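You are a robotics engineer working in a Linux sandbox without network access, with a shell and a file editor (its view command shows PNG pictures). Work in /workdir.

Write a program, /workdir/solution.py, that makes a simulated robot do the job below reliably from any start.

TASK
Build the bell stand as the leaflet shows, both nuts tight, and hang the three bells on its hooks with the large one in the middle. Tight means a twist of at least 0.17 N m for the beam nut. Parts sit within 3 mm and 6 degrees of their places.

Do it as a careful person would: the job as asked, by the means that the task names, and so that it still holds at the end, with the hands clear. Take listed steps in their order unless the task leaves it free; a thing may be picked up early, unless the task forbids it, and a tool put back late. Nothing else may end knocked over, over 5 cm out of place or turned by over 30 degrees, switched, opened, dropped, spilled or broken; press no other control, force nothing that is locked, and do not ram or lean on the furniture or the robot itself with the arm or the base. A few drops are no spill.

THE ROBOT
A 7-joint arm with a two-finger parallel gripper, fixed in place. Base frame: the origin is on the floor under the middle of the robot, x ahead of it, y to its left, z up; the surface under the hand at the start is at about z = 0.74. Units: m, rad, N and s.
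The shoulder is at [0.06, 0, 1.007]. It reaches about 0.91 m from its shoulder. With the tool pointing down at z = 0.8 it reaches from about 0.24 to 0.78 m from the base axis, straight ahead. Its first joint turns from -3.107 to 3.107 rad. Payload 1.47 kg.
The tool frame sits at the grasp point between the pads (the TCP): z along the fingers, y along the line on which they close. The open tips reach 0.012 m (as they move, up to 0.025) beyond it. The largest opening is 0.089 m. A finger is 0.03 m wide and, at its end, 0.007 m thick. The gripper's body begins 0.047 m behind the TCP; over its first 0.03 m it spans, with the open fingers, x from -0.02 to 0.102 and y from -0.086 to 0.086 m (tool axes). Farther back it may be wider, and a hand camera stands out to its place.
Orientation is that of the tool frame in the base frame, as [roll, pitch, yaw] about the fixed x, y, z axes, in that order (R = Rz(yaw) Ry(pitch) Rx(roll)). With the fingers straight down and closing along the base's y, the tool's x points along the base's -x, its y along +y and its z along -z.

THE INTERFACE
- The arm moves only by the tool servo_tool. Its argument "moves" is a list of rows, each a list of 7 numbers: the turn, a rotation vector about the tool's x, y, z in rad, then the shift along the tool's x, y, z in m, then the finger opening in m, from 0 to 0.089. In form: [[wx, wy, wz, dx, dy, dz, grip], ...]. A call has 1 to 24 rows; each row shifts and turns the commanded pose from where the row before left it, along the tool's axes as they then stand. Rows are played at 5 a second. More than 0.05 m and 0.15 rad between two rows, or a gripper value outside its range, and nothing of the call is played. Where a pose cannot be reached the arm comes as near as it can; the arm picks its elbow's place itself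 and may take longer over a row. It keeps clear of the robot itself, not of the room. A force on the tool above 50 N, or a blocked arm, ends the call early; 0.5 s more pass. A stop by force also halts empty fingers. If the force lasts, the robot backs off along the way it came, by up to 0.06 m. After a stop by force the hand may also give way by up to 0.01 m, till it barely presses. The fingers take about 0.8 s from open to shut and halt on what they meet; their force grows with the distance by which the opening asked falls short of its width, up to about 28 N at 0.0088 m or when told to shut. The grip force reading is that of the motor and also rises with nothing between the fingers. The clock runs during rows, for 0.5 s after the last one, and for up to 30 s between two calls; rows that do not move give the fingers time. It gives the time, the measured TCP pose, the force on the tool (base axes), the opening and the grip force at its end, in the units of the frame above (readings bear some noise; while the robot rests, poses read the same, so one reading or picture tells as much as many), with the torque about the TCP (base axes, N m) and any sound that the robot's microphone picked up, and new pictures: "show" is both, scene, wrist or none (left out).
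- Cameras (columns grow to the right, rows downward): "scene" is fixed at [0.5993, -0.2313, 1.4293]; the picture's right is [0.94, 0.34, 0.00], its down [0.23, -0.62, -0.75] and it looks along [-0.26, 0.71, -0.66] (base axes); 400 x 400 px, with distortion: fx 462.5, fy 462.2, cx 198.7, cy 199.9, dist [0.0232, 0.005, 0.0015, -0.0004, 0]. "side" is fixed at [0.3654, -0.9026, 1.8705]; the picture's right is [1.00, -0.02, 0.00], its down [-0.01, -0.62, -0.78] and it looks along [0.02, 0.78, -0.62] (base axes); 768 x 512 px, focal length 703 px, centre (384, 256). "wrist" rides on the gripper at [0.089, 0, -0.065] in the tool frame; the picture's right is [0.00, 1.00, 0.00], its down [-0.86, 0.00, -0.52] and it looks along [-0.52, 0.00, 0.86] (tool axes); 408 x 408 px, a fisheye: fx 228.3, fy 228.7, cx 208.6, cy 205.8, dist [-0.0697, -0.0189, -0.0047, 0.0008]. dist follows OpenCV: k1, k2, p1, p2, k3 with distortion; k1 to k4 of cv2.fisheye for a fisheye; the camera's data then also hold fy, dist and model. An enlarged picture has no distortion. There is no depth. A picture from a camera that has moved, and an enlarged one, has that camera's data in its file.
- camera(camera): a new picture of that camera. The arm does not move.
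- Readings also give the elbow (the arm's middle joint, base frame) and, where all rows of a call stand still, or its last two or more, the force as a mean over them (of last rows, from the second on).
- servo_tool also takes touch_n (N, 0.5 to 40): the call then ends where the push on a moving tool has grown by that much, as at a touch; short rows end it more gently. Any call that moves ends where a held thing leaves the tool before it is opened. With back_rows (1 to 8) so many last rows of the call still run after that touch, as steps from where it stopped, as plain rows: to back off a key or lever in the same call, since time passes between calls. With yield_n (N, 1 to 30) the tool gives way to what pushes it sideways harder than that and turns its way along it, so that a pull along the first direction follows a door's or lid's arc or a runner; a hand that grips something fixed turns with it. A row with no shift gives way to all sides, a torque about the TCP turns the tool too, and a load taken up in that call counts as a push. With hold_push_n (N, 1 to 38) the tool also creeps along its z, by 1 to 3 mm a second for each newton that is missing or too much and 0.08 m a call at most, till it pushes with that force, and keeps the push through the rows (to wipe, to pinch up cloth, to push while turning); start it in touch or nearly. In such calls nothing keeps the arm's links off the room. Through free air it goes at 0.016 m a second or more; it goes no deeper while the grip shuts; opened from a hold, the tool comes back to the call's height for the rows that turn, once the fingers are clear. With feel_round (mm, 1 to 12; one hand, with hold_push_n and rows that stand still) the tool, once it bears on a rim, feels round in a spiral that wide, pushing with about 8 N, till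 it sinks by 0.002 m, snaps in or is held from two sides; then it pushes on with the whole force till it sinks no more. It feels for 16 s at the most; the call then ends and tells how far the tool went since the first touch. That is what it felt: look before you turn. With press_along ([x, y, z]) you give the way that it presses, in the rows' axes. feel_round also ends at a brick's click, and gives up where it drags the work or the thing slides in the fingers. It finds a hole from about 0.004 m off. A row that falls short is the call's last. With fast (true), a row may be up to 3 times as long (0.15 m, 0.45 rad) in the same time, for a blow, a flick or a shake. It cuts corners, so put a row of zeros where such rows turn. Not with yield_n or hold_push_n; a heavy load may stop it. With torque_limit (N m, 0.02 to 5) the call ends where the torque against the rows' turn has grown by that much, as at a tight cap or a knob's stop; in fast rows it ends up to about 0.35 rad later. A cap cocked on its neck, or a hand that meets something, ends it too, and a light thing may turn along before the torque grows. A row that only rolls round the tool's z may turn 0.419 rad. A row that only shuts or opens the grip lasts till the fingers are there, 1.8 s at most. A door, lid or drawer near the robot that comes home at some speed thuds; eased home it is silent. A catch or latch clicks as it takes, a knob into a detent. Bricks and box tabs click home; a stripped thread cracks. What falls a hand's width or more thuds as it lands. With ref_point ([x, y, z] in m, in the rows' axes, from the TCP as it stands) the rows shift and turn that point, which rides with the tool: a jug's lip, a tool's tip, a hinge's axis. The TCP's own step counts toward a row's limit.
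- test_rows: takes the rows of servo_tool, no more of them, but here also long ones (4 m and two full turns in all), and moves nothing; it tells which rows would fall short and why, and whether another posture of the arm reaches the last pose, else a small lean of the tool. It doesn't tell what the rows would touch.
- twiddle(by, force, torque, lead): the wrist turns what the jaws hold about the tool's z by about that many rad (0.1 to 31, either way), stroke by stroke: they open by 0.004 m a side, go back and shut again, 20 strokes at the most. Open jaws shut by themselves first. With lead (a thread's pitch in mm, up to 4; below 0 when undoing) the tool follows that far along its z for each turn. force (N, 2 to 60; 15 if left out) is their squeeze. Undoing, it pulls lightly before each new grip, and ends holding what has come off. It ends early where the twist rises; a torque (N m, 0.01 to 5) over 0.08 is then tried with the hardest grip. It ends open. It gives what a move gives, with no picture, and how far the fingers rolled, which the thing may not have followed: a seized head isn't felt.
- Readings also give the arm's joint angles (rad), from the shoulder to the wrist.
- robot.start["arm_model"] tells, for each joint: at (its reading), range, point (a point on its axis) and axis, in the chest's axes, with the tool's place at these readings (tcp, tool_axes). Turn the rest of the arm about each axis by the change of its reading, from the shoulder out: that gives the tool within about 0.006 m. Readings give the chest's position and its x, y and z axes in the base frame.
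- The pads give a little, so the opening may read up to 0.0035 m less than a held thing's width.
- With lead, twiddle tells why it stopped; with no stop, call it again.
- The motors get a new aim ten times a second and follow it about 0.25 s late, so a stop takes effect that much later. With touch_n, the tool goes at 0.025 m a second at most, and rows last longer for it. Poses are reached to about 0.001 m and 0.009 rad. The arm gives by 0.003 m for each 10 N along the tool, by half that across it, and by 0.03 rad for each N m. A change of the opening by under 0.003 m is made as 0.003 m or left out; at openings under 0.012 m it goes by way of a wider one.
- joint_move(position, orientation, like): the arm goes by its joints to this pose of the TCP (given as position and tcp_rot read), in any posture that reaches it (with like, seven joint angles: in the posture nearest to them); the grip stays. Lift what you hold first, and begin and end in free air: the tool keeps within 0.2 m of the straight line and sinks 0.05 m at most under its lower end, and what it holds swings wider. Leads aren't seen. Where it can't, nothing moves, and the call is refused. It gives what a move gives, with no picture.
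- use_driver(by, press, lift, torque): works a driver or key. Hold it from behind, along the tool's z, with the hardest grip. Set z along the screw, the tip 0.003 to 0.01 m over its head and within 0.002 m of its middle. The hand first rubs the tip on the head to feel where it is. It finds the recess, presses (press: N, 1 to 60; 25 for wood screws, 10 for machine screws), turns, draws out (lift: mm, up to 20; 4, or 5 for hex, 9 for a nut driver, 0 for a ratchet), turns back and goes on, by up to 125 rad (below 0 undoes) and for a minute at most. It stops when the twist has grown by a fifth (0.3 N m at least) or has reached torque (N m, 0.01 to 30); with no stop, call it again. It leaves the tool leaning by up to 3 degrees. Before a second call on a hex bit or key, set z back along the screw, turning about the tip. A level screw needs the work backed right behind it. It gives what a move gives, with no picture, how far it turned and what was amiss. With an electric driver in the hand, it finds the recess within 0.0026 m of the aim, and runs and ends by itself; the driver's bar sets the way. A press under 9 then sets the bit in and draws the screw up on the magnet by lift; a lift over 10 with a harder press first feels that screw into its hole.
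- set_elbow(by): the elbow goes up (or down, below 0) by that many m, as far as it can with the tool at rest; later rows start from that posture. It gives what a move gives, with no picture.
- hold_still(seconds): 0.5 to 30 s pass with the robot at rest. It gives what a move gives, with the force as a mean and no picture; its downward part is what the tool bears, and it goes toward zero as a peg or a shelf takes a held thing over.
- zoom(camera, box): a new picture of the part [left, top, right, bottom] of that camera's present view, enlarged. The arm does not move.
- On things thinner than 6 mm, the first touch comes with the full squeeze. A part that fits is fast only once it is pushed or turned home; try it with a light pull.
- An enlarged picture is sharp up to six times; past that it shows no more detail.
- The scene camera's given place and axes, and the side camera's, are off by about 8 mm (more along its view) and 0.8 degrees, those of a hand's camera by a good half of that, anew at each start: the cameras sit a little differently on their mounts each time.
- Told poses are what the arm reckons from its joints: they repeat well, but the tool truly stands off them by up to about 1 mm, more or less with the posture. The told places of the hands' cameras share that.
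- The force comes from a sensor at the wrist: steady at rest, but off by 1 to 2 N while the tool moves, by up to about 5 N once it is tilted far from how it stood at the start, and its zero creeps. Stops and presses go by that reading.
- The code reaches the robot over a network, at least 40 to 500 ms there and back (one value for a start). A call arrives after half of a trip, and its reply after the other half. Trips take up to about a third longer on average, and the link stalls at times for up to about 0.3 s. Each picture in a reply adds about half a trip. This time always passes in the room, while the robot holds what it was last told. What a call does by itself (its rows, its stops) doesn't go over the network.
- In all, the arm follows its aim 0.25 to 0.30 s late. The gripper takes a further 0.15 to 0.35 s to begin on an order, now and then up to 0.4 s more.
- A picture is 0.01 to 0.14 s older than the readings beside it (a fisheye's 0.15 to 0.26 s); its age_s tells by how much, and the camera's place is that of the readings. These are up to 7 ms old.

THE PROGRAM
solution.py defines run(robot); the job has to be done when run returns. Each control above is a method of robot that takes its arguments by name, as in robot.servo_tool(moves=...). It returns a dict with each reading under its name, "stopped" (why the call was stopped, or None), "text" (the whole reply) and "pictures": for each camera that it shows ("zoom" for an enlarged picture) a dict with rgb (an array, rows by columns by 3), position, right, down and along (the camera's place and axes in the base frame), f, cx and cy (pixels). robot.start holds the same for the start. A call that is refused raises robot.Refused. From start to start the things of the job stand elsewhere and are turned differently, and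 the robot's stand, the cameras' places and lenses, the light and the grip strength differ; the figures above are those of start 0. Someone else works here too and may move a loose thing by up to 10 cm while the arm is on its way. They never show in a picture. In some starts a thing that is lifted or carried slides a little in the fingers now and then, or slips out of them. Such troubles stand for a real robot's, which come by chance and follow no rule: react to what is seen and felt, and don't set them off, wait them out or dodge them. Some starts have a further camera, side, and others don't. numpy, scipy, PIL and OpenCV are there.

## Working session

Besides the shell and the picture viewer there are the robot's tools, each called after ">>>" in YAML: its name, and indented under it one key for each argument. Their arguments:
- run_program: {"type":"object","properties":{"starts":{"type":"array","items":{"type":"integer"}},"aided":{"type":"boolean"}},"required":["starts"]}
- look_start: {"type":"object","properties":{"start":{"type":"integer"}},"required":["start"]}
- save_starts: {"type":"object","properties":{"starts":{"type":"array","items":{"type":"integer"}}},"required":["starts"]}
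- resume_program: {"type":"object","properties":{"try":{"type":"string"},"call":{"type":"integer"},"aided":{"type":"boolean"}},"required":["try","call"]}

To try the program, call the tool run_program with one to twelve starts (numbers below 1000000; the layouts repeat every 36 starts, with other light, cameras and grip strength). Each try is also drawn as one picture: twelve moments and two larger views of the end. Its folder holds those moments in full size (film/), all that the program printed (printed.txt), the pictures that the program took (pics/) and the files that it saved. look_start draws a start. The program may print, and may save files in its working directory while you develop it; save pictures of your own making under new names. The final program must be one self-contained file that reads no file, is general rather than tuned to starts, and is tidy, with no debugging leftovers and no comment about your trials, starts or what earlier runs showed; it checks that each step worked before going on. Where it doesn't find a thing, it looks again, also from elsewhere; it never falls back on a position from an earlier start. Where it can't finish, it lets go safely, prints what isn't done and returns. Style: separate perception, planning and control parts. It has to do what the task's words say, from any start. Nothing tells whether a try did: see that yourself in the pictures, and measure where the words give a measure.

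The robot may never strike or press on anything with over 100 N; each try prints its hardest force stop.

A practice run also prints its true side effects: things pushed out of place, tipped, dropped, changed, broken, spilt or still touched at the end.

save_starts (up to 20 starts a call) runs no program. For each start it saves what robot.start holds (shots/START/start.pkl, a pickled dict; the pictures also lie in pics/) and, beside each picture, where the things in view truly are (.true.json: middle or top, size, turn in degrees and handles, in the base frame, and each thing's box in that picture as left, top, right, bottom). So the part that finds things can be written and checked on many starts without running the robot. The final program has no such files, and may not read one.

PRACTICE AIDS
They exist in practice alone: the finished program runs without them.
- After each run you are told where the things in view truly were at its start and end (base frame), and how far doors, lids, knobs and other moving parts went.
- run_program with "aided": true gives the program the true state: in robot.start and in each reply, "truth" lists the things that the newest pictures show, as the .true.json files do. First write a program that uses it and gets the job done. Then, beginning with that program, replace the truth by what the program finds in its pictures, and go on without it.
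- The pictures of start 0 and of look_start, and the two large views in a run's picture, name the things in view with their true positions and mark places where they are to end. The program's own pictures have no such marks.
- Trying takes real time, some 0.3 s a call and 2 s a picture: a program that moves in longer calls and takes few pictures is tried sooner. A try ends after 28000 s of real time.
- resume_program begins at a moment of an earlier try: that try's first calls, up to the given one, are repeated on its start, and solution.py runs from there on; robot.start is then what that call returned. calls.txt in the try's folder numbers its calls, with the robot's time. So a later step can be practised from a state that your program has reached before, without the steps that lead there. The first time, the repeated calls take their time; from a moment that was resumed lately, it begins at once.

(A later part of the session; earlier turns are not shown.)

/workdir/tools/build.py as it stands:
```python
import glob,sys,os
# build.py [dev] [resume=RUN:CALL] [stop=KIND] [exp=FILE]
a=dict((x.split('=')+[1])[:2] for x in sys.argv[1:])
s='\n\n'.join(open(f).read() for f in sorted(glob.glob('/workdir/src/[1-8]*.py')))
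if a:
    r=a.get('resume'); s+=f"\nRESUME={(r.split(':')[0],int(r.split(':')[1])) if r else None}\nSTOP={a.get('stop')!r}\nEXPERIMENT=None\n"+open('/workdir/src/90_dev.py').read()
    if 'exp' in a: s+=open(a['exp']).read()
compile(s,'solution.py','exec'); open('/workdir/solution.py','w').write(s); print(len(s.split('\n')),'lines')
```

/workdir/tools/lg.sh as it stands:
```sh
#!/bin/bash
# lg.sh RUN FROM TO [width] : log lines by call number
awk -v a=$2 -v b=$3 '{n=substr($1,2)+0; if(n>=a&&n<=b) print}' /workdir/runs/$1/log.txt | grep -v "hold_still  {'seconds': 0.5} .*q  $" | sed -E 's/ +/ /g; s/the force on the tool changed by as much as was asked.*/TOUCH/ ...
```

```bash
cd /workdir && tools/lg.sh 039_start121 135 345 210 | grep -vE "joint_move|scan gone|STEP"
```

```text
[136 0s] PLAN none 0.2s
[136 0s] NUDGE (array([0.154,0.852,0.78 ]),array([ 0.013,-0.03 ,0. ]),False) 6.9s
[137 236s] servo_tool 3 [0.1207,0.7364,0.9528] F [-0.25,-0.06,0.35] T [-0.03,0.01,-0.04] w 0.0 21.7 q 
[141 239s] fit beam [ 0.96 192. ] moved [ 0.2 0. -0. ] [ 0. -0. -0.] [0.1833,0.843,0.7616] yaw 154.4 tilt 0.0 ERR [-1.7,-1.0,-0.4] true yaw 154.0 tilt 0
[142 242s] servo_tool 2 [0.1311,0.8209,0.8466] F [-0.6,-0.3,0.1] T [0.0,0.0,-0.07] w 0.0 21.7 q 
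[143 244s] servo_tool 10 {'touch_n': 4.0} [0.1546,0.8524,0.8237] F [-0.3,0.0,0.9] T [-0.11,0.09,-0.05] w 0.0 21.9 q [1.41,1.32,0.32,0.73,-1.62,0.63,1.61] 
[144 247s] servo_tool 9 {'touch_n': 3.0} [0.1543,0.8532,0.7824] F [0.2,0.1,3.2] T [-0.06,0.09,0.02] w 0.0 21.4 q [1.44,1.45,0.3,0.6,-1.63,0.61,1.62] 
[145 250s] servo_tool 12 {'touch_n': 6.0} [0.1675,0.8223,0.7805] F [-1.3,2.0,3.4] T [-0.07,0.09,-0.03] w 0.0 21.7 q 
[146 256s] servo_tool 24 {'touch_n': 12.0} [0.1341,0.8247,0.8438] F [-0.2,-0.3,0.6] T [-0.05,0.07,-0.02] w 0.0 22.1 q 
[147 258s] servo_tool 6 {'touch_n': 12.0} [0.1191,0.8031,0.858] F [-0.2,0.2,0.4] T [-0.07,0.06,-0.06] w 0.0 21.7 q 
[149 262s] servo_tool 3 [0.1242,0.7149,0.9587] F [-0.27,0.13,0.29] T [-0.05,0.01,-0.05] w 0.0888 0.1 q 
[162 280s] EXAMINE beam 0.13 4 0.98 [0.1964,0.8111,0.7616] yaw 157.5 tilt 0.0 ERR [-2.6,-0.9,-0.4] true yaw 157.0 tilt 0 rel [ 238. -111. 22.] 13.4s
[175 311s] EXAMINE beam 0.02 4 0.98 [0.1964,0.8112,0.7616] yaw 157.5 tilt 0.0 ERR [-2.6,-0.8,-0.4] true yaw 157.0 tilt 0 rel [ 238. -112. 22.] 7.1s
[175 311s] PLAN none 0.2s
[175 311s] NUDGE (array([0.224,0.796,0.783]),array([-0.073,0.006,0. ]),False) 6.1s
[176 327s] servo_tool 3 [0.167,0.7613,0.982] F [-0.08,0.01,-0.2] T [0.01,0.01,-0.01] w 0.0 23.0 q 
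[180 330s] fit beam [ 0.97 265.2 ] moved [-0. 0.4 0.2] [-0. -0. -0.] [0.1964,0.8116,0.7618] yaw 157.5 tilt 0.0 ERR [-2.6,-0.4,-0.2] true yaw 157.0 tilt 0
[181 332s] servo_tool 2 [0.2114,0.7777,0.867] F [-0.2,-0.4,0.2] T [0.04,0.01,-0.01] w 0.0 22.6 q 
[182 336s] servo_tool 10 {'touch_n': 4.0} [0.225,0.7966,0.8275] F [-0.3,-0.1,0.0] T [0.01,-0.01,-0.02] w 0.0 22.9 q 
[183 338s] servo_tool 9 {'touch_n': 3.0} [0.2251,0.7966,0.7836] F [-0.2,0.0,-0.1] T [0.01,-0.01,-0.03] w 0.0 22.9 q 
[184 344s] servo_tool 24 {'touch_n': 6.0} [0.1556,0.8023,0.7831] F [1.3,0.4,2.4] T [-0.02,-0.02,-0.01] w 0.0 21.8 q 
[185 345s] servo_tool 1 {'touch_n': 6.0} [0.153,0.8021,0.7831] F [1.7,0.4,2.7] T [-0.02,-0.02,-0.01] w 0.0 22.0 q 
[186 350s] servo_tool 24 {'touch_n': 12.0} [0.2249,0.7964,0.8266] F [0.0,-0.1,-0.2] T [0.02,0.03,-0.01] w 0.0 22.3 q 
[187 354s] servo_tool 14 {'touch_n': 12.0} [0.2046,0.7675,0.8864] F [-0.2,0.0,0.0] T [-0.01,0.0,-0.03] w 0.0 22.8 q 
[189 358s] servo_tool 3 [0.0946,0.7015,0.9589] F [-0.25,-0.19,0.03] T [0.01,0.01,-0.03] w 0.0888 0.1 q 
[201 374s] EXAMINE beam 0.13 4 0.99 [0.1826,0.8015,0.7616] yaw 157.4 tilt 0.0 ERR [-2.4,-0.5,-0.4] true yaw 157.0 tilt 0 rel [238. -95. 22.] 13.0s
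[215 408s] EXAMINE beam 0.02 4 0.97 [0.1827,0.8016,0.7616] yaw 157.4 tilt 0.0 ERR [-2.3,-0.4,-0.4] true yaw 157.0 tilt 0 rel [238. -95. 22.] 6.3s
[215 408s] PLAN none 0.2s
[215 408s] NUDGE (array([0.197,0.807,0.782]),array([-0.061,-0.056,0. ]),False) 1.1s
[216 418s] servo_tool 3 [0.1829,0.7437,0.9818] F [-0.14,-0.07,-0.15] T [0.01,0.0,-0.01] w 0.0 19.3 q 
[220 422s] fit beam [ 0.98 267.3 ] moved [0.1 0.2 0.1] [-0. -0. -0.] [0.1828,0.8018,0.7617] yaw 157.4 tilt 0.0 ERR [-2.2,-0.2,-0.3] true yaw 157.0 tilt 0
[221 425s] servo_tool 2 [0.1731,0.785,0.8592] F [0.0,0.2,-0.3] T [-0.01,0.01,-0.03] w 0.0 18.7 q 
[222 428s] servo_tool 10 {'touch_n': 4.0} [0.1971,0.8074,0.8268] F [-0.4,0.3,0.5] T [-0.06,0.01,-0.06] w 0.0 19.3 q 
[223 430s] servo_tool 9 {'touch_n': 3.0} [0.1969,0.8072,0.7832] F [-0.3,-0.3,0.0] T [0.02,0.0,-0.01] w 0.0 18.7 q 
[224 432s] servo_tool 24 {'touch_n': 6.0} [0.1871,0.7984,0.7862] F [0.8,0.7,2.6] T [-0.01,0.02,-0.01] w 0.0 18.7 q stopped in row 7: TOUCH
[225 438s] servo_tool 24 {'touch_n': 12.0} [0.1673,0.7796,0.8637] F [-0.4,0.0,0.0] T [0.0,-0.01,-0.04] w 0.0 19.8 q 
[226 439s] servo_tool 3 {'touch_n': 12.0} [0.1602,0.7726,0.8736] F [0.1,-0.3,0.1] T [0.01,0.05,0.01] w 0.0 18.8 q 
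[228 445s] servo_tool 3 [0.0391,0.7085,0.959] F [-0.24,0.18,-0.32] T [0.0,-0.01,-0.03] w 0.0888 0.0 q [1.53,0.74,0.41,1.22,-1.03,1.22,1.67] 
[241 467s] EXAMINE beam 0.13 4 0.98 [0.1796,0.8001,0.7616] yaw 157.5 tilt 0.0 ERR [-2.4,-0.9,-0.4] true yaw 157.0 tilt 0 rel [239. -91. 22.] 11.6s
[254 497s] EXAMINE beam 0.02 4 0.98 [0.1795,0.8,0.7616] yaw 157.4 tilt 0.0 ERR [-2.5,-1.0,-0.4] true yaw 157.0 tilt 0 rel [239. -91. 22.] 6.4s
[254 497s] PLAN none 0.2s
[254 497s] NUDGE (array([0.096,0.843,0.77 ]),array([-0.012,-0.092,0. ]),False) 0.5s
[255 507s] servo_tool 3 [0.1509,0.7501,0.9823] F [-0.09,-0.01,-0.41] T [0.02,0.01,-0.01] w 0.0 19.8 q 
[259 511s] fit beam [ 0.97 76. ] moved [0.3 0.3 0.1] [-0. -0. 0.1] [0.1798,0.8002,0.7616] yaw 157.5 tilt 0.0 ERR [-2.2,-0.8,-0.4] true yaw 157.0 tilt 0
[260 514s] servo_tool 2 [0.1091,0.814,0.846] F [0.0,-0.2,0.2] T [-0.01,0.02,-0.02] w 0.0 20.1 q 
[261 516s] servo_tool 10 {'touch_n': 4.0} [0.0964,0.8433,0.8134] F [0.3,-0.1,0.0] T [0.0,0.06,0.01] w 0.0 19.8 q 
[262 519s] servo_tool 9 {'touch_n': 3.0} [0.0968,0.8445,0.7698] F [-0.1,-0.2,0.3] T [-0.02,0.01,-0.03] w 0.0 19.9 q 
[263 525s] servo_tool 24 {'touch_n': 6.0} [0.0871,0.7741,0.7699] F [-0.4,0.9,0.2] T [0.01,0.02,-0.03] w 0.0 20.2 q 
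[264 527s] servo_tool 7 {'touch_n': 6.0} [0.0845,0.7543,0.7705] F [-0.7,0.8,2.7] T [0.0,-0.01,-0.07] w 0.0 20.3 q [1.29,0.98,0.36,1.43,0.96,0.13,-1.51] 
[265 532s] servo_tool 24 {'touch_n': 12.0} [0.0954,0.8457,0.7937] F [-0.4,-0.2,0.1] T [-0.01,-0.03,-0.07] w 0.0 19.4 q 
[266 537s] servo_tool 18 {'touch_n': 12.0} [0.1144,0.8002,0.8624] F [-0.1,-0.1,-0.2] T [0.01,0.02,-0.02] w 0.0 20.1 q 
[268 543s] servo_tool 3 [0.2395,0.6408,0.9586] F [-0.04,-0.2,-0.11] T [0.08,0.03,-0.04] w 0.0885 0.1 q 
[281 563s] EXAMINE beam 0.13 4 0.98 [0.1663,0.7592,0.7616] yaw -179.4 tilt 0.0 ERR [-2.7,-0.8,-0.4] true yaw -180.0 tilt 0 rel [215. -56. 22.] 12.6s
[295 600s] EXAMINE beam 0.02 4 0.97 [0.1664,0.7592,0.7616] yaw -179.4 tilt 0.0 ERR [-2.6,-0.8,-0.4] true yaw -180.0 tilt 0 rel [215. -56. 22.] 5.9s
[295 600s] PLAN beam [0.166 0.759 0.762] drag 5 lean 30 -> [0.175 0.745 0.74 ] lean 30 cost 10.1 0.4s
[296 609s] servo_tool 3 [0.1289,0.6946,0.9766] F [-0.01,-0.04,-0.85] T [0.02,-0.01,-0.01] w 0.0189 0.0 q 
[301 615s] fit beam [ 0.99 193.4 ] moved [0.2 0.1 0.1] [-0. 0. -0.] [0.1667,0.7593,0.7617] yaw -179.5 tilt 0.0 ERR [-2.3,-0.7,-0.3] true yaw -180.0 tilt 0
[302 617s] servo_tool 2 [0.1114,0.7556,0.8098] F [-0.2,-0.1,-0.1] T [0.03,0.0,-0.02] w 0.0189 0.0 q 
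[303 620s] servo_tool 10 {'touch_n': 4.0} [0.1116,0.7777,0.7712] F [-0.1,-0.5,-0.2] T [0.06,0.01,-0.01] w 0.0189 0.1 q 
[304 622s] servo_tool 3 [0.1116,0.7776,0.771] F [-0.07,-0.4,-0.13] T [0.04,0.01,-0.02] w 0.0045 25.9 q 
[305 626s] servo_tool 19 {'touch_n': 10.0} [0.1089,0.7539,0.7725] F [-0.2,-0.7,2.2] T [0.04,0.04,-0.02] w 0.0 22.9 q [1.14,1.04,0.46,1.31,-0.18,0.42,-0.56] stopped in row 16: the held thing left the tool; the c
[306 628s] servo_tool 3 [0.109,0.7539,0.7726] F [-0.03,-0.17,0.21] T [0.02,0.04,0.0] w 0.0189 0.1 q [1.14,1.04,0.47,1.31,-0.18,0.42,-0.56] 
[307 632s] servo_tool 15 {'touch_n': 12.0} [0.1233,0.7216,0.8343] F [0.1,-0.2,-0.6] T [0.06,0.04,-0.01] w 0.0189 0.1 q [1.02,0.84,0.53,1.52,-0.14,0.44,-0.57] 
[309 633s] fit beam [ 0.99 183. ] moved [-1.4 -1.1 -2.4] [ 0. 0. -8.1] [0.168,0.7585,0.7617] yaw -163.8 tilt 0.0 ERR [-2.0,-0.5,-0.3] true yaw -164.0 tilt 0
[309 633s] PLAN beam [0.168 0.759 0.762] 4 lean 30 -> beam lean 30 cost 3.7 0.0s
[310 635s] servo_tool 3 [0.1235,0.7217,0.834] F [0.07,-0.3,-0.5] T [0.06,0.04,-0.01] w 0.0189 0.0 q [1.02,0.84,0.53,1.52,-0.15,0.44,-0.57] 
[314 640s] fit beam [ 0.98 355. ] moved [-0.3 0. -0. ] [-0. -0. -0.] [0.1678,0.7585,0.7617] yaw -163.8 tilt 0.0 ERR [-2.2,-0.5,-0.3] true yaw -164.0 tilt 0
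[315 642s] servo_tool 2 [0.151,0.7369,0.8202] F [0.2,-0.4,-0.6] T [0.06,0.0,0.03] w 0.0189 0.1 q 
[316 645s] servo_tool 10 {'touch_n': 4.0} [0.1741,0.7435,0.7806] F [0.2,-0.2,-0.8] T [0.04,-0.01,0.01] w 0.0189 0.1 q 
[317 647s] servo_tool 3 [0.1738,0.7437,0.781] F [0.28,0.24,-0.69] T [0.02,0.01,0.01] w 0.0039 26.0 q 
[318 648s] servo_tool 5 {'touch_n': 12.0} [0.1733,0.7429,0.8003] F [0.4,-0.2,-4.3] T [0.03,0.02,0.01] w 0.0039 26.0 q 
[320 650s] fit beam held [ 0.98 131. ] moved [ 0.2 -0. -0.7] [ 0.1 -0.4 -0.1] [0.1675,0.7574,0.7815] yaw -163.7 tilt 0.5 ERR [-1.5,-0.6,0.5] true yaw -164.0 tilt 0
[320 650s] LOW [2,2,2,2,2,2,2,2,1,1,1,1,1,1,2,2,2,2,2,3,4,5,5,6,7,7,7,7,8,15,17,17,17,17] 0.4s
[321 653s] servo_tool 6 [0.1363,0.684,0.8248] F [0.0,-0.3,-4.2] T [0.07,-0.01,0.01] w 0.0039 26.3 q [1.26,0.89,0.44,1.23,-0.7,1.08,1.07] 
[322 655s] servo_tool 6 [0.0964,0.624,0.8349] F [0.6,-0.4,-4.3] T [0.12,0.05,0.01] w 0.0039 26.3 q [1.0,0.71,0.66,1.6,-0.58,0.93,0.58] 
[323 657s] servo_tool 6 [0.1278,0.5762,0.8326] F [0.1,-0.6,-4.6] T [0.14,0.02,-0.02] w 0.0039 26.3 q [0.6,0.65,0.9,1.9,-0.48,0.71,-0.01] 
[324 659s] servo_tool 6 [0.1707,0.5271,0.852] F [0.0,-0.7,-4.1] T [0.11,0.01,-0.04] w 0.0039 26.6 q [0.09,0.7,1.22,2.16,-0.5,0.53,-0.56] 
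[325 661s] servo_tool 9 [0.2221,0.5341,0.9285] F [0.1,-0.4,-4.6] T [0.1,0.07,-0.03] w 0.0039 26.1 q [-0.1,0.75,1.41,2.05,-0.44,0.7,-0.78] 
[326 663s] servo_tool 5 [0.2527,0.5556,0.9473] F [0.3,-0.4,-4.1] T [0.07,0.05,-0.02] w 0.0039 25.6 q [-0.02,0.78,1.37,1.88,-0.43,0.8,-0.82] 
[327 664s] hold_still {'seconds': 0.5} [0.2527,0.5554,0.9475] F [0.27,-0.54,-4.1] T [0.08,0.05,-0.02] w 0.0039 26.5 q [-0.03,0.78,1.37,1.88,-0.43,0.8,-0.82] 
[329 664s] fit base [ 1. 68.] moved [ 0.6 -0.1 -0.2] [ 0. -0. -0.] [0.2534,0.5546,0.8126] yaw 127.5 tilt 0.0 ERR [-1.6,-0.4,-0.4] true yaw 127.0 tilt 0
[330 664s] fit beam held [ 0.98 79.1 ] moved [-0. -0. 0.2] [0. 0.1 0.1] [0.2405,0.5448,0.9292] yaw -52.4 tilt 0.2 ERR [-0.5,0.8,1.2] true yaw -53.0 tilt 0
[331 668s] servo_tool 5 [0.2536,0.5548,0.9293] F [0.4,-0.3,-4.2] T [0.05,0.09,0.01] w 0.0039 26.2 q [-0.01,0.8,1.34,1.9,-0.44,0.77,-0.82] 
[332 669s] hold_still {'seconds': 0.5} [0.2535,0.5549,0.9292] F [0.42,-0.38,-4.07] T [0.07,0.08,-0.01] w 0.0039 26.0 q [-0.01,0.8,1.33,1.9,-0.44,0.76,-0.82] 
[333 670s] servo_tool 1 [0.2535,0.555,0.9292] F [0.4,-0.5,-4.0] T [0.06,0.08,0.0] w 0.0039 26.3 q [-0.01,0.8,1.33,1.9,-0.44,0.76,-0.82] 
[334 671s] hold_still {'seconds': 0.5} [0.2535,0.555,0.9292] F [0.41,-0.41,-4.05] T [0.06,0.08,0.0] w 0.0039 26.4 q [-0.01,0.8,1.33,1.9,-0.44,0.76,-0.82] 
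[334 671s] short 21.5
[335 674s] servo_tool 6 {'touch_n': 5.0} [0.2535,0.5553,0.9087] F [0.1,-0.5,-2.1] T [-0.12,-0.03,-0.04] w 0.0039 26.3 q [0.01,0.82,1.29,1.93,-0.47,0.72,-0.82] stopped in row 6: TOUCH
[336 675s] hold_still {'seconds': 0.5} [0.2533,0.5556,0.9087] F [0.31,-0.43,-3.36] T [-0.02,0.0,0.02] w 0.0039 26.4 q [0.01,0.82,1.29,1.92,-0.47,0.72,-0.82] 
[336 675s] short 0.9
[337 677s] servo_tool 3 [0.2532,0.5556,0.9087] F [0.24,-0.62,-0.93] T [0.07,0.03,-0.03] w 0.018 0.1 q [0.01,0.82,1.29,1.92,-0.47,0.72,-0.82] 
[338 680s] servo_tool 15 {'touch_n': 12.0} [0.2742,0.5268,0.9697] F [0.3,-0.6,-0.2] T [0.07,0.06,-0.02] w 0.018 0.1 q [-0.17,0.76,1.46,1.91,-0.39,0.86,-0.87] 
[340 682s] fit beam [ 0.89 160.8 ] [0.89,0.89,0.89] moved [0.6 0.4 0.3] [-0. -0. 0.] [0.2413,0.5452,0.8899] yaw -52.5 tilt 0.0 ERR [-0.7,0.2,-0.1] true yaw -53.0 tilt 0
[340 682s] END cpu 99s pics 50
```

```bash
cd /workdir && ls runs | tail -10 && python3 tools/build.py dev && wc -l solution.py && awk 'length>110' solution.py | head
```

```text
037_start109
038_start117
038_start118
038_start119
038_start120
038_start121
038_start122
038_start123
038_start124
039_start121
2835 lines
2834 solution.py
                extra=[l for l in r['text'].split('\n') if l.split(':')[0] not in ('clock','position','tcp_rot','contact_force','torque','gripper_width','grasp_force','joint angles','elbow','chest position','chest axes','mean force',"joints allow a turn about the tool's z of",'truth')]
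                    dlog(' ',name,len(k.get('moves',[])) or '',{a:b for a,b in k.items() if a not in ('moves','position','orientation','like')} or '',r['position'],'F',r.get('mean force',r['contact_force']),'T',r['torque'],'w',r['gripper_width'],r['grasp_force'],'q',np.round(r['joint angles'],2).tolist() if name=='joint_move' or abs(r['joint angles'][2])>.3 else '',' | '.join(extra)[:400])
    c=apply(pose,SHAPES[kind].centre-(kind=='base')*.006*Z); ts=[t for t in getattr(DEV,'last',[]) if NAMES.get(t['name'],t['name'])==kind]
    me=f"{c.round(4).tolist()} yaw {np.degrees(azimuth(pose[:3,0] if pose[2,2]>.7 else pose[:3,2])):.1f} tilt {np.degrees(np.arccos(min(1,pose[2,2]))):.1f}"
    t=min(ts,key=lambda t:np.linalg.norm(t['centre']-c)); return me+f" ERR {((c-t['centre'])*1e3).round(1).tolist()} true yaw {t['yaw']} tilt {t['tilt']}"
        for u in outline(view,p.shape,p.pose)[1]: im[min(int(u[1]+.5),im.shape[0]-1),min(int(u[0]+.5),im.shape[1]-1)]=(255,160,0) if matches else (0,255,0)
        for u,o,w in zip(m.pixels-m.offsets[:,None]*m.normals,m.offsets/np.maximum(m.tolerance,1e-6),m.weights):
    cv2.putText(im,f'{DEV.calls} {tag}',(3,14),0,.5,(0,255,255)); cv2.imwrite(f'dbg/{DEV.calls:04d}_{tag.replace(" ","")}.jpg',im,[1,93])
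    return dict(parts=[(p.kind,p.pose,tuple(p.seat) if p.seat else None) for p in sc.parts],tight=[p.tight for p in sc.parts],move=job.move and (tuple(job.move.grasp),job.move.goal,job.move.seat and tuple(job.move.seat)),way_out=job.way_out,last_seen=dict(sc.last_seen),examined=[p.examined for p in sc.parts],held=sc.parts.index(sc.held) if sc.held in sc.parts else None,grip=sc.grip,table=sc.table,leaflet=sc.leaflet,wall=sc.wall,ground=None if sc.ground is None else sc.ground.__dict__,error=job.eyes.camera.error.copy(),tint=job.eyes.camera.tint,aim=job.hand.order,offsets=job.arm.offsets.copy(),opening=job.hand.opening,calls=DEV.calls,position=job.hand.reading['position'],clock=DEV.clock,joints=job.hand.joints,width=job.hand.width)
        if v is not None: pickle.dump((DEV.pic,v.opening,state(DEV.job),getattr(DEV,'last',None)),open(f'dbg/{DEV.calls:04d}.pkl','wb'))
```

```bash
cd /workdir && cat tools/build.py && cat src/90_dev.py && cat src/10_head.py
```

```text
import glob,sys,os
# build.py [dev] [resume=RUN:CALL] [stop=KIND] [exp=FILE]
a=dict((x.split('=')+[1])[:2] for x in sys.argv[1:])
s='\n\n'.join(open(f).read() for f in sorted(glob.glob('/workdir/src/[1-8]*.py')))
if a:
    r=a.get('resume'); s+=f"\nRESUME={(r.split(':')[0],int(r.split(':')[1])) if r else None}\nSTOP={a.get('stop')!r}\nEXPERIMENT=None\n"+open('/workdir/src/90_dev.py').read()
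    if 'exp' in a: s+=open(a['exp']).read()
compile(s,'solution.py','exec'); open('/workdir/solution.py','w').write(s); print(len(s.split('\n')),'lines')


# ---------------------------------------------------------------- development only
import os, pickle, time, traceback, glob
np.set_printoptions(suppress=True, linewidth=200, precision=4)
class DEV: fits=[]; calls=0; truth={}; job=None; n=0; log=None; clock=0; pics=0
def dlog(*a):
    DEV.log.write(f'[{DEV.calls} {DEV.clock:.0f}s] '+' '.join(str(x) for x in a)+'\n'); DEV.log.flush()
class Spy:
    def __init__(s, robot): s.r=robot; s.start=robot.start; s.Refused=robot.Refused
    def __getattr__(s, name):
        def f(**k):
            DEV.calls+=1
            try: r=getattr(s.r,name)(**k)
            except s.r.Refused as e: dlog('REFUSED',name,e); raise
            for t in r.get('truth') or []: DEV.truth.setdefault(t['name'],[]); 
            if r.get('truth'): DEV.last=r['truth']
            if 'position' in r:
                DEV.clock=r['clock']
                extra=[l for l in r['text'].split('\n') if l.split(':')[0] not in ('clock','position','tcp_rot','contact_force','torque','gripper_width','grasp_force','joint angles','elbow','chest position','chest axes','mean force',"joints allow a turn about the tool's z of",'truth')]
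                if name!='hold_still' or extra or DEV.job.scene.held:
                    dlog(' ',name,len(k.get('moves',[])) or '',{a:b for a,b in k.items() if a not in ('moves','position','orientation','like')} or '',r['position'],'F',r.get('mean force',r['contact_force']),'T',r['torque'],'w',r['gripper_width'],r['grasp_force'],'q',np.round(r['joint angles'],2).tolist() if name=='joint_move' or abs(r['joint angles'][2])>.3 else '',' | '.join(extra)[:400])
            else: DEV.pics+=1; DEV.pic=list(r['pictures'].values())[0] if r.get('pictures') else None
            return r
        return f
NAMES={'bell stand base':'base','hook beam':'beam','brass pillar':'pillar','beam nut':'nut'}
def versus(kind,pose):
    c=apply(pose,SHAPES[kind].centre-(kind=='base')*.006*Z); ts=[t for t in getattr(DEV,'last',[]) if NAMES.get(t['name'],t['name'])==kind]
    me=f"{c.round(4).tolist()} yaw {np.degrees(azimuth(pose[:3,0] if pose[2,2]>.7 else pose[:3,2])):.1f} tilt {np.degrees(np.arccos(min(1,pose[2,2]))):.1f}"
    if not ts: return me
    t=min(ts,key=lambda t:np.linalg.norm(t['centre']-c)); return me+f" ERR {((c-t['centre'])*1e3).round(1).tolist()} true yaw {t['yaw']} tilt {t['tilt']}"
def dsave(tag,view,parts,matches=()):
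    im=view.image[...,2::-1].clip(0,255).astype(np.uint8).copy()
    for p in parts:
        for u in outline(view,p.shape,p.pose)[1]: im[min(int(u[1]+.5),im.shape[0]-1),min(int(u[0]+.5),im.shape[1]-1)]=(255,160,0) if matches else (0,255,0)
    for m in matches:
        for u,o,w in zip(m.pixels-m.offsets[:,None]*m.normals,m.offsets/np.maximum(m.tolerance,1e-6),m.weights):
            im[int(u[1]+.5),int(u[0]+.5)]=(0,255,0) if abs(o)<1 and w>.08 else (0,0,255)
    cv2.putText(im,f'{DEV.calls} {tag}',(3,14),0,.5,(0,255,255)); cv2.imwrite(f'dbg/{DEV.calls:04d}_{tag.replace(" ","")}.jpg',im,[1,93])
def state(job):
    sc=job.scene
    return dict(parts=[(p.kind,p.pose,tuple(p.seat) if p.seat else None) for p in sc.parts],tight=[p.tight for p in sc.parts],move=job.move and (tuple(job.move.grasp),job.move.goal,job.move.seat and tuple(job.move.seat)),way_out=job.way_out,last_seen=dict(sc.last_seen),examined=[p.examined for p in sc.parts],held=sc.parts.index(sc.held) if sc.held in sc.parts else None,grip=sc.grip,table=sc.table,leaflet=sc.leaflet,wall=sc.wall,ground=None if sc.ground is None else sc.ground.__dict__,error=job.eyes.camera.error.copy(),tint=job.eyes.camera.tint,aim=job.hand.order,offsets=job.arm.offsets.copy(),opening=job.hand.opening,calls=DEV.calls,position=job.hand.reading['position'],clock=DEV.clock,joints=job.hand.joints,width=job.hand.width)
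def restore(scene,camera,s):
    scene.parts=[Part(k,p) for k,p,_ in s['parts']]
    for p,x in zip(scene.parts,s['parts']): p.seat=Seat(*x[2]) if x[2] else None
    for p,t in zip(scene.parts,s.get('tight',[])): p.tight=t
    for p,t in zip(scene.parts,s.get('examined',[])): p.examined=t
    scene.held=None if s['held'] is None else scene.parts[s['held']]
    scene.grip,scene.table,scene.leaflet,scene.wall=s['grip'],s['table'],s['leaflet'],s['wall']
    if s['ground']: scene.ground=Solid.__new__(Solid); scene.ground.__dict__.update(s['ground'])
    camera.error,camera.tint=s['error'],s['tint']; camera.arm.offsets=s.get('offsets',np.zeros(7))
def patch(owner,name):
    def deco(f):
        g=globals()[name] if owner is None else getattr(owner,name)
        h=lambda *a,**k:f(g,*a,**k)
        if owner is None: globals()[name]=h
        else: setattr(owner,name,h)
    return deco
def install():
    @patch(Eyes,'view')
    def _(g,self,*a,**k):
        v=g(self,*a,**k); DEV.view=v
        if v is not None: pickle.dump((DEV.pic,v.opening,state(DEV.job),getattr(DEV,'last',None)),open(f'dbg/{DEV.calls:04d}.pkl','wb'))
        return v
    @patch(None,'fit_pose')
    def _(g,sc,shape,prior,search):
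        DEV.fit=g(sc,shape,prior,search); DEV.fits.append(DEV.fit); return DEV.fit
    @patch(None,'identify')
    def _(g,sc,point,kinds,*a):
        p=g(sc,point,kinds,*a); dsave('id '+(p.kind if p else 'none'),sc.view,[p] if p else [])
        dlog('identify',point.round(3),p and (p.kind,versus(p.kind,p.pose),np.round(support([match_edges(sc,p.shape,p.pose,3)]),2))); return p
    @patch(Eyes,'fit')
    def _(g,self,part,*a,**k):
        was=part.pose; DEV.fits=[]; r=g(self,part,*a,**k)
        if DEV.view is not None:
            pose,m=next((f for f in DEV.fits if f[0] is r),DEV.fits[0]); dsave('fit '+part.kind+(' BAD' if r is None else ''),DEV.view,[Part(part.kind,pose,part.shape)],m)
            if part is self.scene.held: was=DEV.view.tool@self.scene.grip; d=DEV.view.tool[:3,:3].T
            else: d=np.eye(3)
            dlog('fit',part.kind,'held' if part is self.scene.held else '','BAD' if r is None else '',np.round(support(m),2),[round(float(support(f[1])[0]),2) for f in DEV.fits] if len(DEV.fits)>1 else '','moved',(d@(pose[:3,3]-was[:3,3])*1e3).round(1),np.degrees(d@turn_between(was,pose)).round(1),versus(part.kind,pose))
        return r
    @patch(Eyes,'scan')
    def _(g,self,*a,**k):
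        was=list(self.scene.parts); views=[]; ov=self.view
        self.view=lambda *a,**k:(views.append(ov(*a,**k)),views[-1])[1]
        t=time.process_time(); r=g(self,*a,**k); del self.view
        dsave('scan',views[0],self.scene.parts); dlog('scan gone',[(p.kind,p.centre.round(3)) for p in was if p not in self.scene.parts],'missing',self.scene.missing(),f'{time.process_time()-t:.1f}s'); return r
    @patch(Eyes,'calibrate')
    def _(g,self,views):
        r=g(self,views); b=self.scene.first('base')
        for k,v in enumerate(views): dsave(f'cal{k}',v,[b],[match_edges(Scenery(v,self.scene,[]),b.shape,b.pose,3)])
        dlog('calibrated',r,(self.camera.error*1e3).round(1),(self.camera.arm.offsets[1:6]*1e3).round(1),round(self.scene.table,4),versus('base',b.pose),[np.round(support([match_edges(Scenery(v,self.scene,[]),b.shape,b.pose,3)])[0],2).item() for v in views]); return r
    @patch(Planner,'next_move')
    def _(g,self,*a):
        t=time.process_time(); r=g(self,*a)
        if r is None: dlog('PLAN none',f'{time.process_time()-t:.1f}s'); return r
        part,m=r; lean=lambda t:round(np.degrees(np.arctan2(t[2,0],-t[2,2])))
        dlog('PLAN',part.kind,part.centre.round(3),'drag' if m.grasp.drag else '',round(m.grasp.width*1e3),'lean',lean(part.pose@inverse(m.grasp.grip)),'->',m.seat.name if m.seat else m.goal[:3,3].round(3),'lean',lean(m.goal@inverse(m.grasp.grip)),f'cost {m.cost:.1f} {time.process_time()-t:.1f}s'); return part,m
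    @patch(Job,'step')
    def _(g,self):
        seats=self.scene.open_seats(); pickle.dump(state(self),open(f'dbg/state_{DEV.calls:04d}.pkl','wb')); dlog('STEP','held' if self.scene.held else '',[s.name for s in seats])
        if STOP and seats and seats[0].kind==STOP: raise SystemExit
        return g(self)
    @patch(Planner,'onward')
    def _(g,self,*a):
        t=time.process_time(); m=g(self,*a); dlog('ONWARD',m.seat.name if m.seat else m.goal[:3,3].round(3),f'cost {m.cost:.1f} {time.process_time()-t:.1f}s'); return m
    @patch(Planner,'low_way')
    def _(g,self,a,*k):
        t=time.process_time(); r=g(self,a,*k); sc=self.scene
        dlog('LOW',r and [round((Part(sc.held.kind,x@sc.grip).points[:,2].min()-sc.table)*100) for x in r],f'{time.process_time()-t:.1f}s'); return r
    @patch(Eyes,'examine')
    def _(g,self,views,part,place,radius):
        t=time.process_time(); r=g(self,views,part,place,radius); b=self.scene.first('base').pose
        for k,v in enumerate(views[:2]):
            if v: dsave(f'ex{k} {part.kind}',v,[part] if r else [])
        dlog('EXAMINE',part.kind,radius,len(views),round(r,2),r and versus(part.kind,part.pose),'rel',(apply(inverse(b),part.centre)*1e3).round(),f'{time.process_time()-t:.1f}s')
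        if radius<.1 or r<.55: print(f'[{DEV.calls}] ex',part.kind,round(r,2),(apply(inverse(b),part.centre)*1e3).round().astype(int).tolist(),round(part.tip/DEG))
        return r
    @patch(Planner,'nudge')
    def _(g,self,part):
        t=time.process_time(); r=g(self,part); dlog('NUDGE',r and (r.tool[:3,3].round(3),r.way.round(3),r.pressing),f'{time.process_time()-t:.1f}s'); print('nudge',r and ((r.way*1e3).round().tolist(),r.pressing)); return r
    @patch(Job,'persist')
    def _(g,self,action,most):
        def act():
            try: return action()
            except Trouble: raise
            except Exception: dlog('BUG',traceback.format_exc()); print(traceback.format_exc()[-500:]); raise SystemExit
        return g(self,act,most)
    @patch(Job,'short_of_goal')
    def _(g,self):
        r=g(self); dlog('short',round(r*1e3,1)); return r
    @patch(Trouble,'__init__')
    def _(g,self,*a): dlog('raise',*a); g(self,*a)
import builtins
def print(*a): builtins.print(*((f'[{DEV.calls}]',a[0][9:70].replace('the arm stopped: ','')) if a[0].startswith('Setback') else a))
def run(robot):
    global MOST_SETBACKS; MOST_SETBACKS=8
    os.makedirs('dbg',exist_ok=True); DEV.log=open('log.txt','w'); install(); spy=Spy(robot)
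    if RESUME:
        now=robot.start; spy.start=pickle.load(open(f'/workdir/runs/{RESUME[0]}/dbg/start.pkl','rb')); DEV.calls=RESUME[1]
    pickle.dump(spy.start,open('dbg/start.pkl','wb')); job=DEV.job=Job(spy)
    if RESUME:
        s=pickle.load(open(f'/workdir/runs/{RESUME[0]}/dbg/state_{RESUME[1]:04d}.pkl','rb')); restore(job.scene,job.eyes.camera,s)
        job.hand.reading=robot.hold_still(seconds=0.5); DEV.calls+=1; job.hand.order,job.hand.opening=s['aim'],s['opening']; job.way_out=s.get('way_out',[]); job.scene.last_seen=s['last_seen'] if isinstance(s['last_seen'],dict) else {}
        if m:=s.get('move'): job.move=Move(Grasp(*m[0]),m[1],m[2] and Seat(*m[2]),0)
    try: (EXPERIMENT or Job.run)(job)
    except SystemExit: pass
    except Exception: print(traceback.format_exc()[-700:])
    pickle.dump(state(job),open(f'dbg/state_{DEV.calls:04d}.pkl','wb')); dlog('END',f'cpu {time.process_time():.0f}s pics {DEV.pics}')
"""Build the brass bell stand and hang its three bells.

The program has five parts:
  models      the shapes of the parts, the leaflet and the hand, and the arm's kinematics
  perception  finds the parts in the hand camera's pictures and calibrates camera and arm
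  planning    chooses grasps, places and paths that are in reach and clear
  control     moves the arm and the fingers
  job         the leaflet's steps, each checked before the next one begins

Poses are 4 x 4 matrices in the base frame. Units are m, rad and N unless marked as mm.
"""
import contextlib
import functools
import itertools
from collections import deque, namedtuple

import cv2
import numpy as np
from scipy.ndimage import maximum_filter1d
from scipy.optimize import least_squares
from scipy.spatial import ConvexHull, cKDTree
from scipy.spatial.transform import Rotation

MM = 1e-3
DEG = np.pi / 180
X, Y, Z = np.eye(3)


class Trouble(Exception):
    """A step did not work out; it may be tried again."""


class NoWay(Trouble):
    """The arm cannot get to a pose; nothing has moved."""


class NotFound(Trouble):
    """A whole search was in vain."""


def frame(rotation=None, origin=(0, 0, 0)):
    pose = np.eye(4)
    if rotation is not None:
        pose[:3, :3] = rotation
    pose[:3, 3] = origin
    return pose


def shift(offset):
    return frame(None, offset)


def spin(rotvec, about=(0, 0, 0)):
    """The turn by a rotation vector about a point."""
    rotation = Rotation.from_rotvec(rotvec).as_matrix()
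    return frame(rotation, about - rotation @ about)


def inverse(pose):
    return frame(pose[:3, :3].T, -pose[:3, :3].T @ pose[:3, 3])


def apply(pose, points):
    return np.asarray(points) @ pose[:3, :3].T + pose[:3, 3]


def unit(vector):
    return vector / np.linalg.norm(vector)


def heading(angle):
    return np.array([np.cos(angle), np.sin(angle), 0.0])


def azimuth(vector):
    return np.arctan2(vector[1], vector[0])


def wrap(angle):
    return (angle + np.pi) % (2 * np.pi) - np.pi


def angle_between(a, b):
    return np.arctan2(np.linalg.norm(np.cross(a, b)), a @ b)


def turn_between(a, b):
    """The rotation vector, in base axes, that turns pose a's axes into pose b's."""
    return Rotation.from_matrix(b[:3, :3] @ a[:3, :3].T).as_rotvec()


def tipped(pose, tip):
    """A pose turned about its origin till its z is so far from the vertical."""
    hinge = unit(np.cross(Z, pose[:3, 2]) + 1e-9 * X)
    return spin((tip - angle_between(Z, pose[:3, 2])) * hinge, pose[:3, 3]) @ pose


def near(a, b, distance, angle):
    return (np.linalg.norm(b[:3, 3] - a[:3, 3]) < distance
            and np.linalg.norm(turn_between(a, b)) < angle)


def blend(a, b, share):
    """The pose so far along the straight way from a to b."""
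    origin = a[:3, 3]
    return shift(share * (b[:3, 3] - origin)) @ spin(share * turn_between(a, b), origin) @ a


def straight_way(stops, pace, turn):
    """Poses on straight ways from stop to stop, no more than pace and turn apart."""
    yield stops[0]
    for a, b in zip(stops, stops[1:]):
        count = int(max(np.linalg.norm(b[:3, 3] - a[:3, 3]) / pace,
                        np.linalg.norm(turn_between(a, b)) / turn)) + 1
        for k in range(1, count + 1):
            yield blend(a, b, k / count)


def hand_pose(point, bearing, lean=0.0):
    """The tool at a point, fingers down, its x on a bearing, the fingers then leant toward that."""
    ahead = heading(bearing)
    return frame(np.column_stack([ahead, np.cross(-Z, ahead), -Z]), point) @ spin(lean * Y)
```

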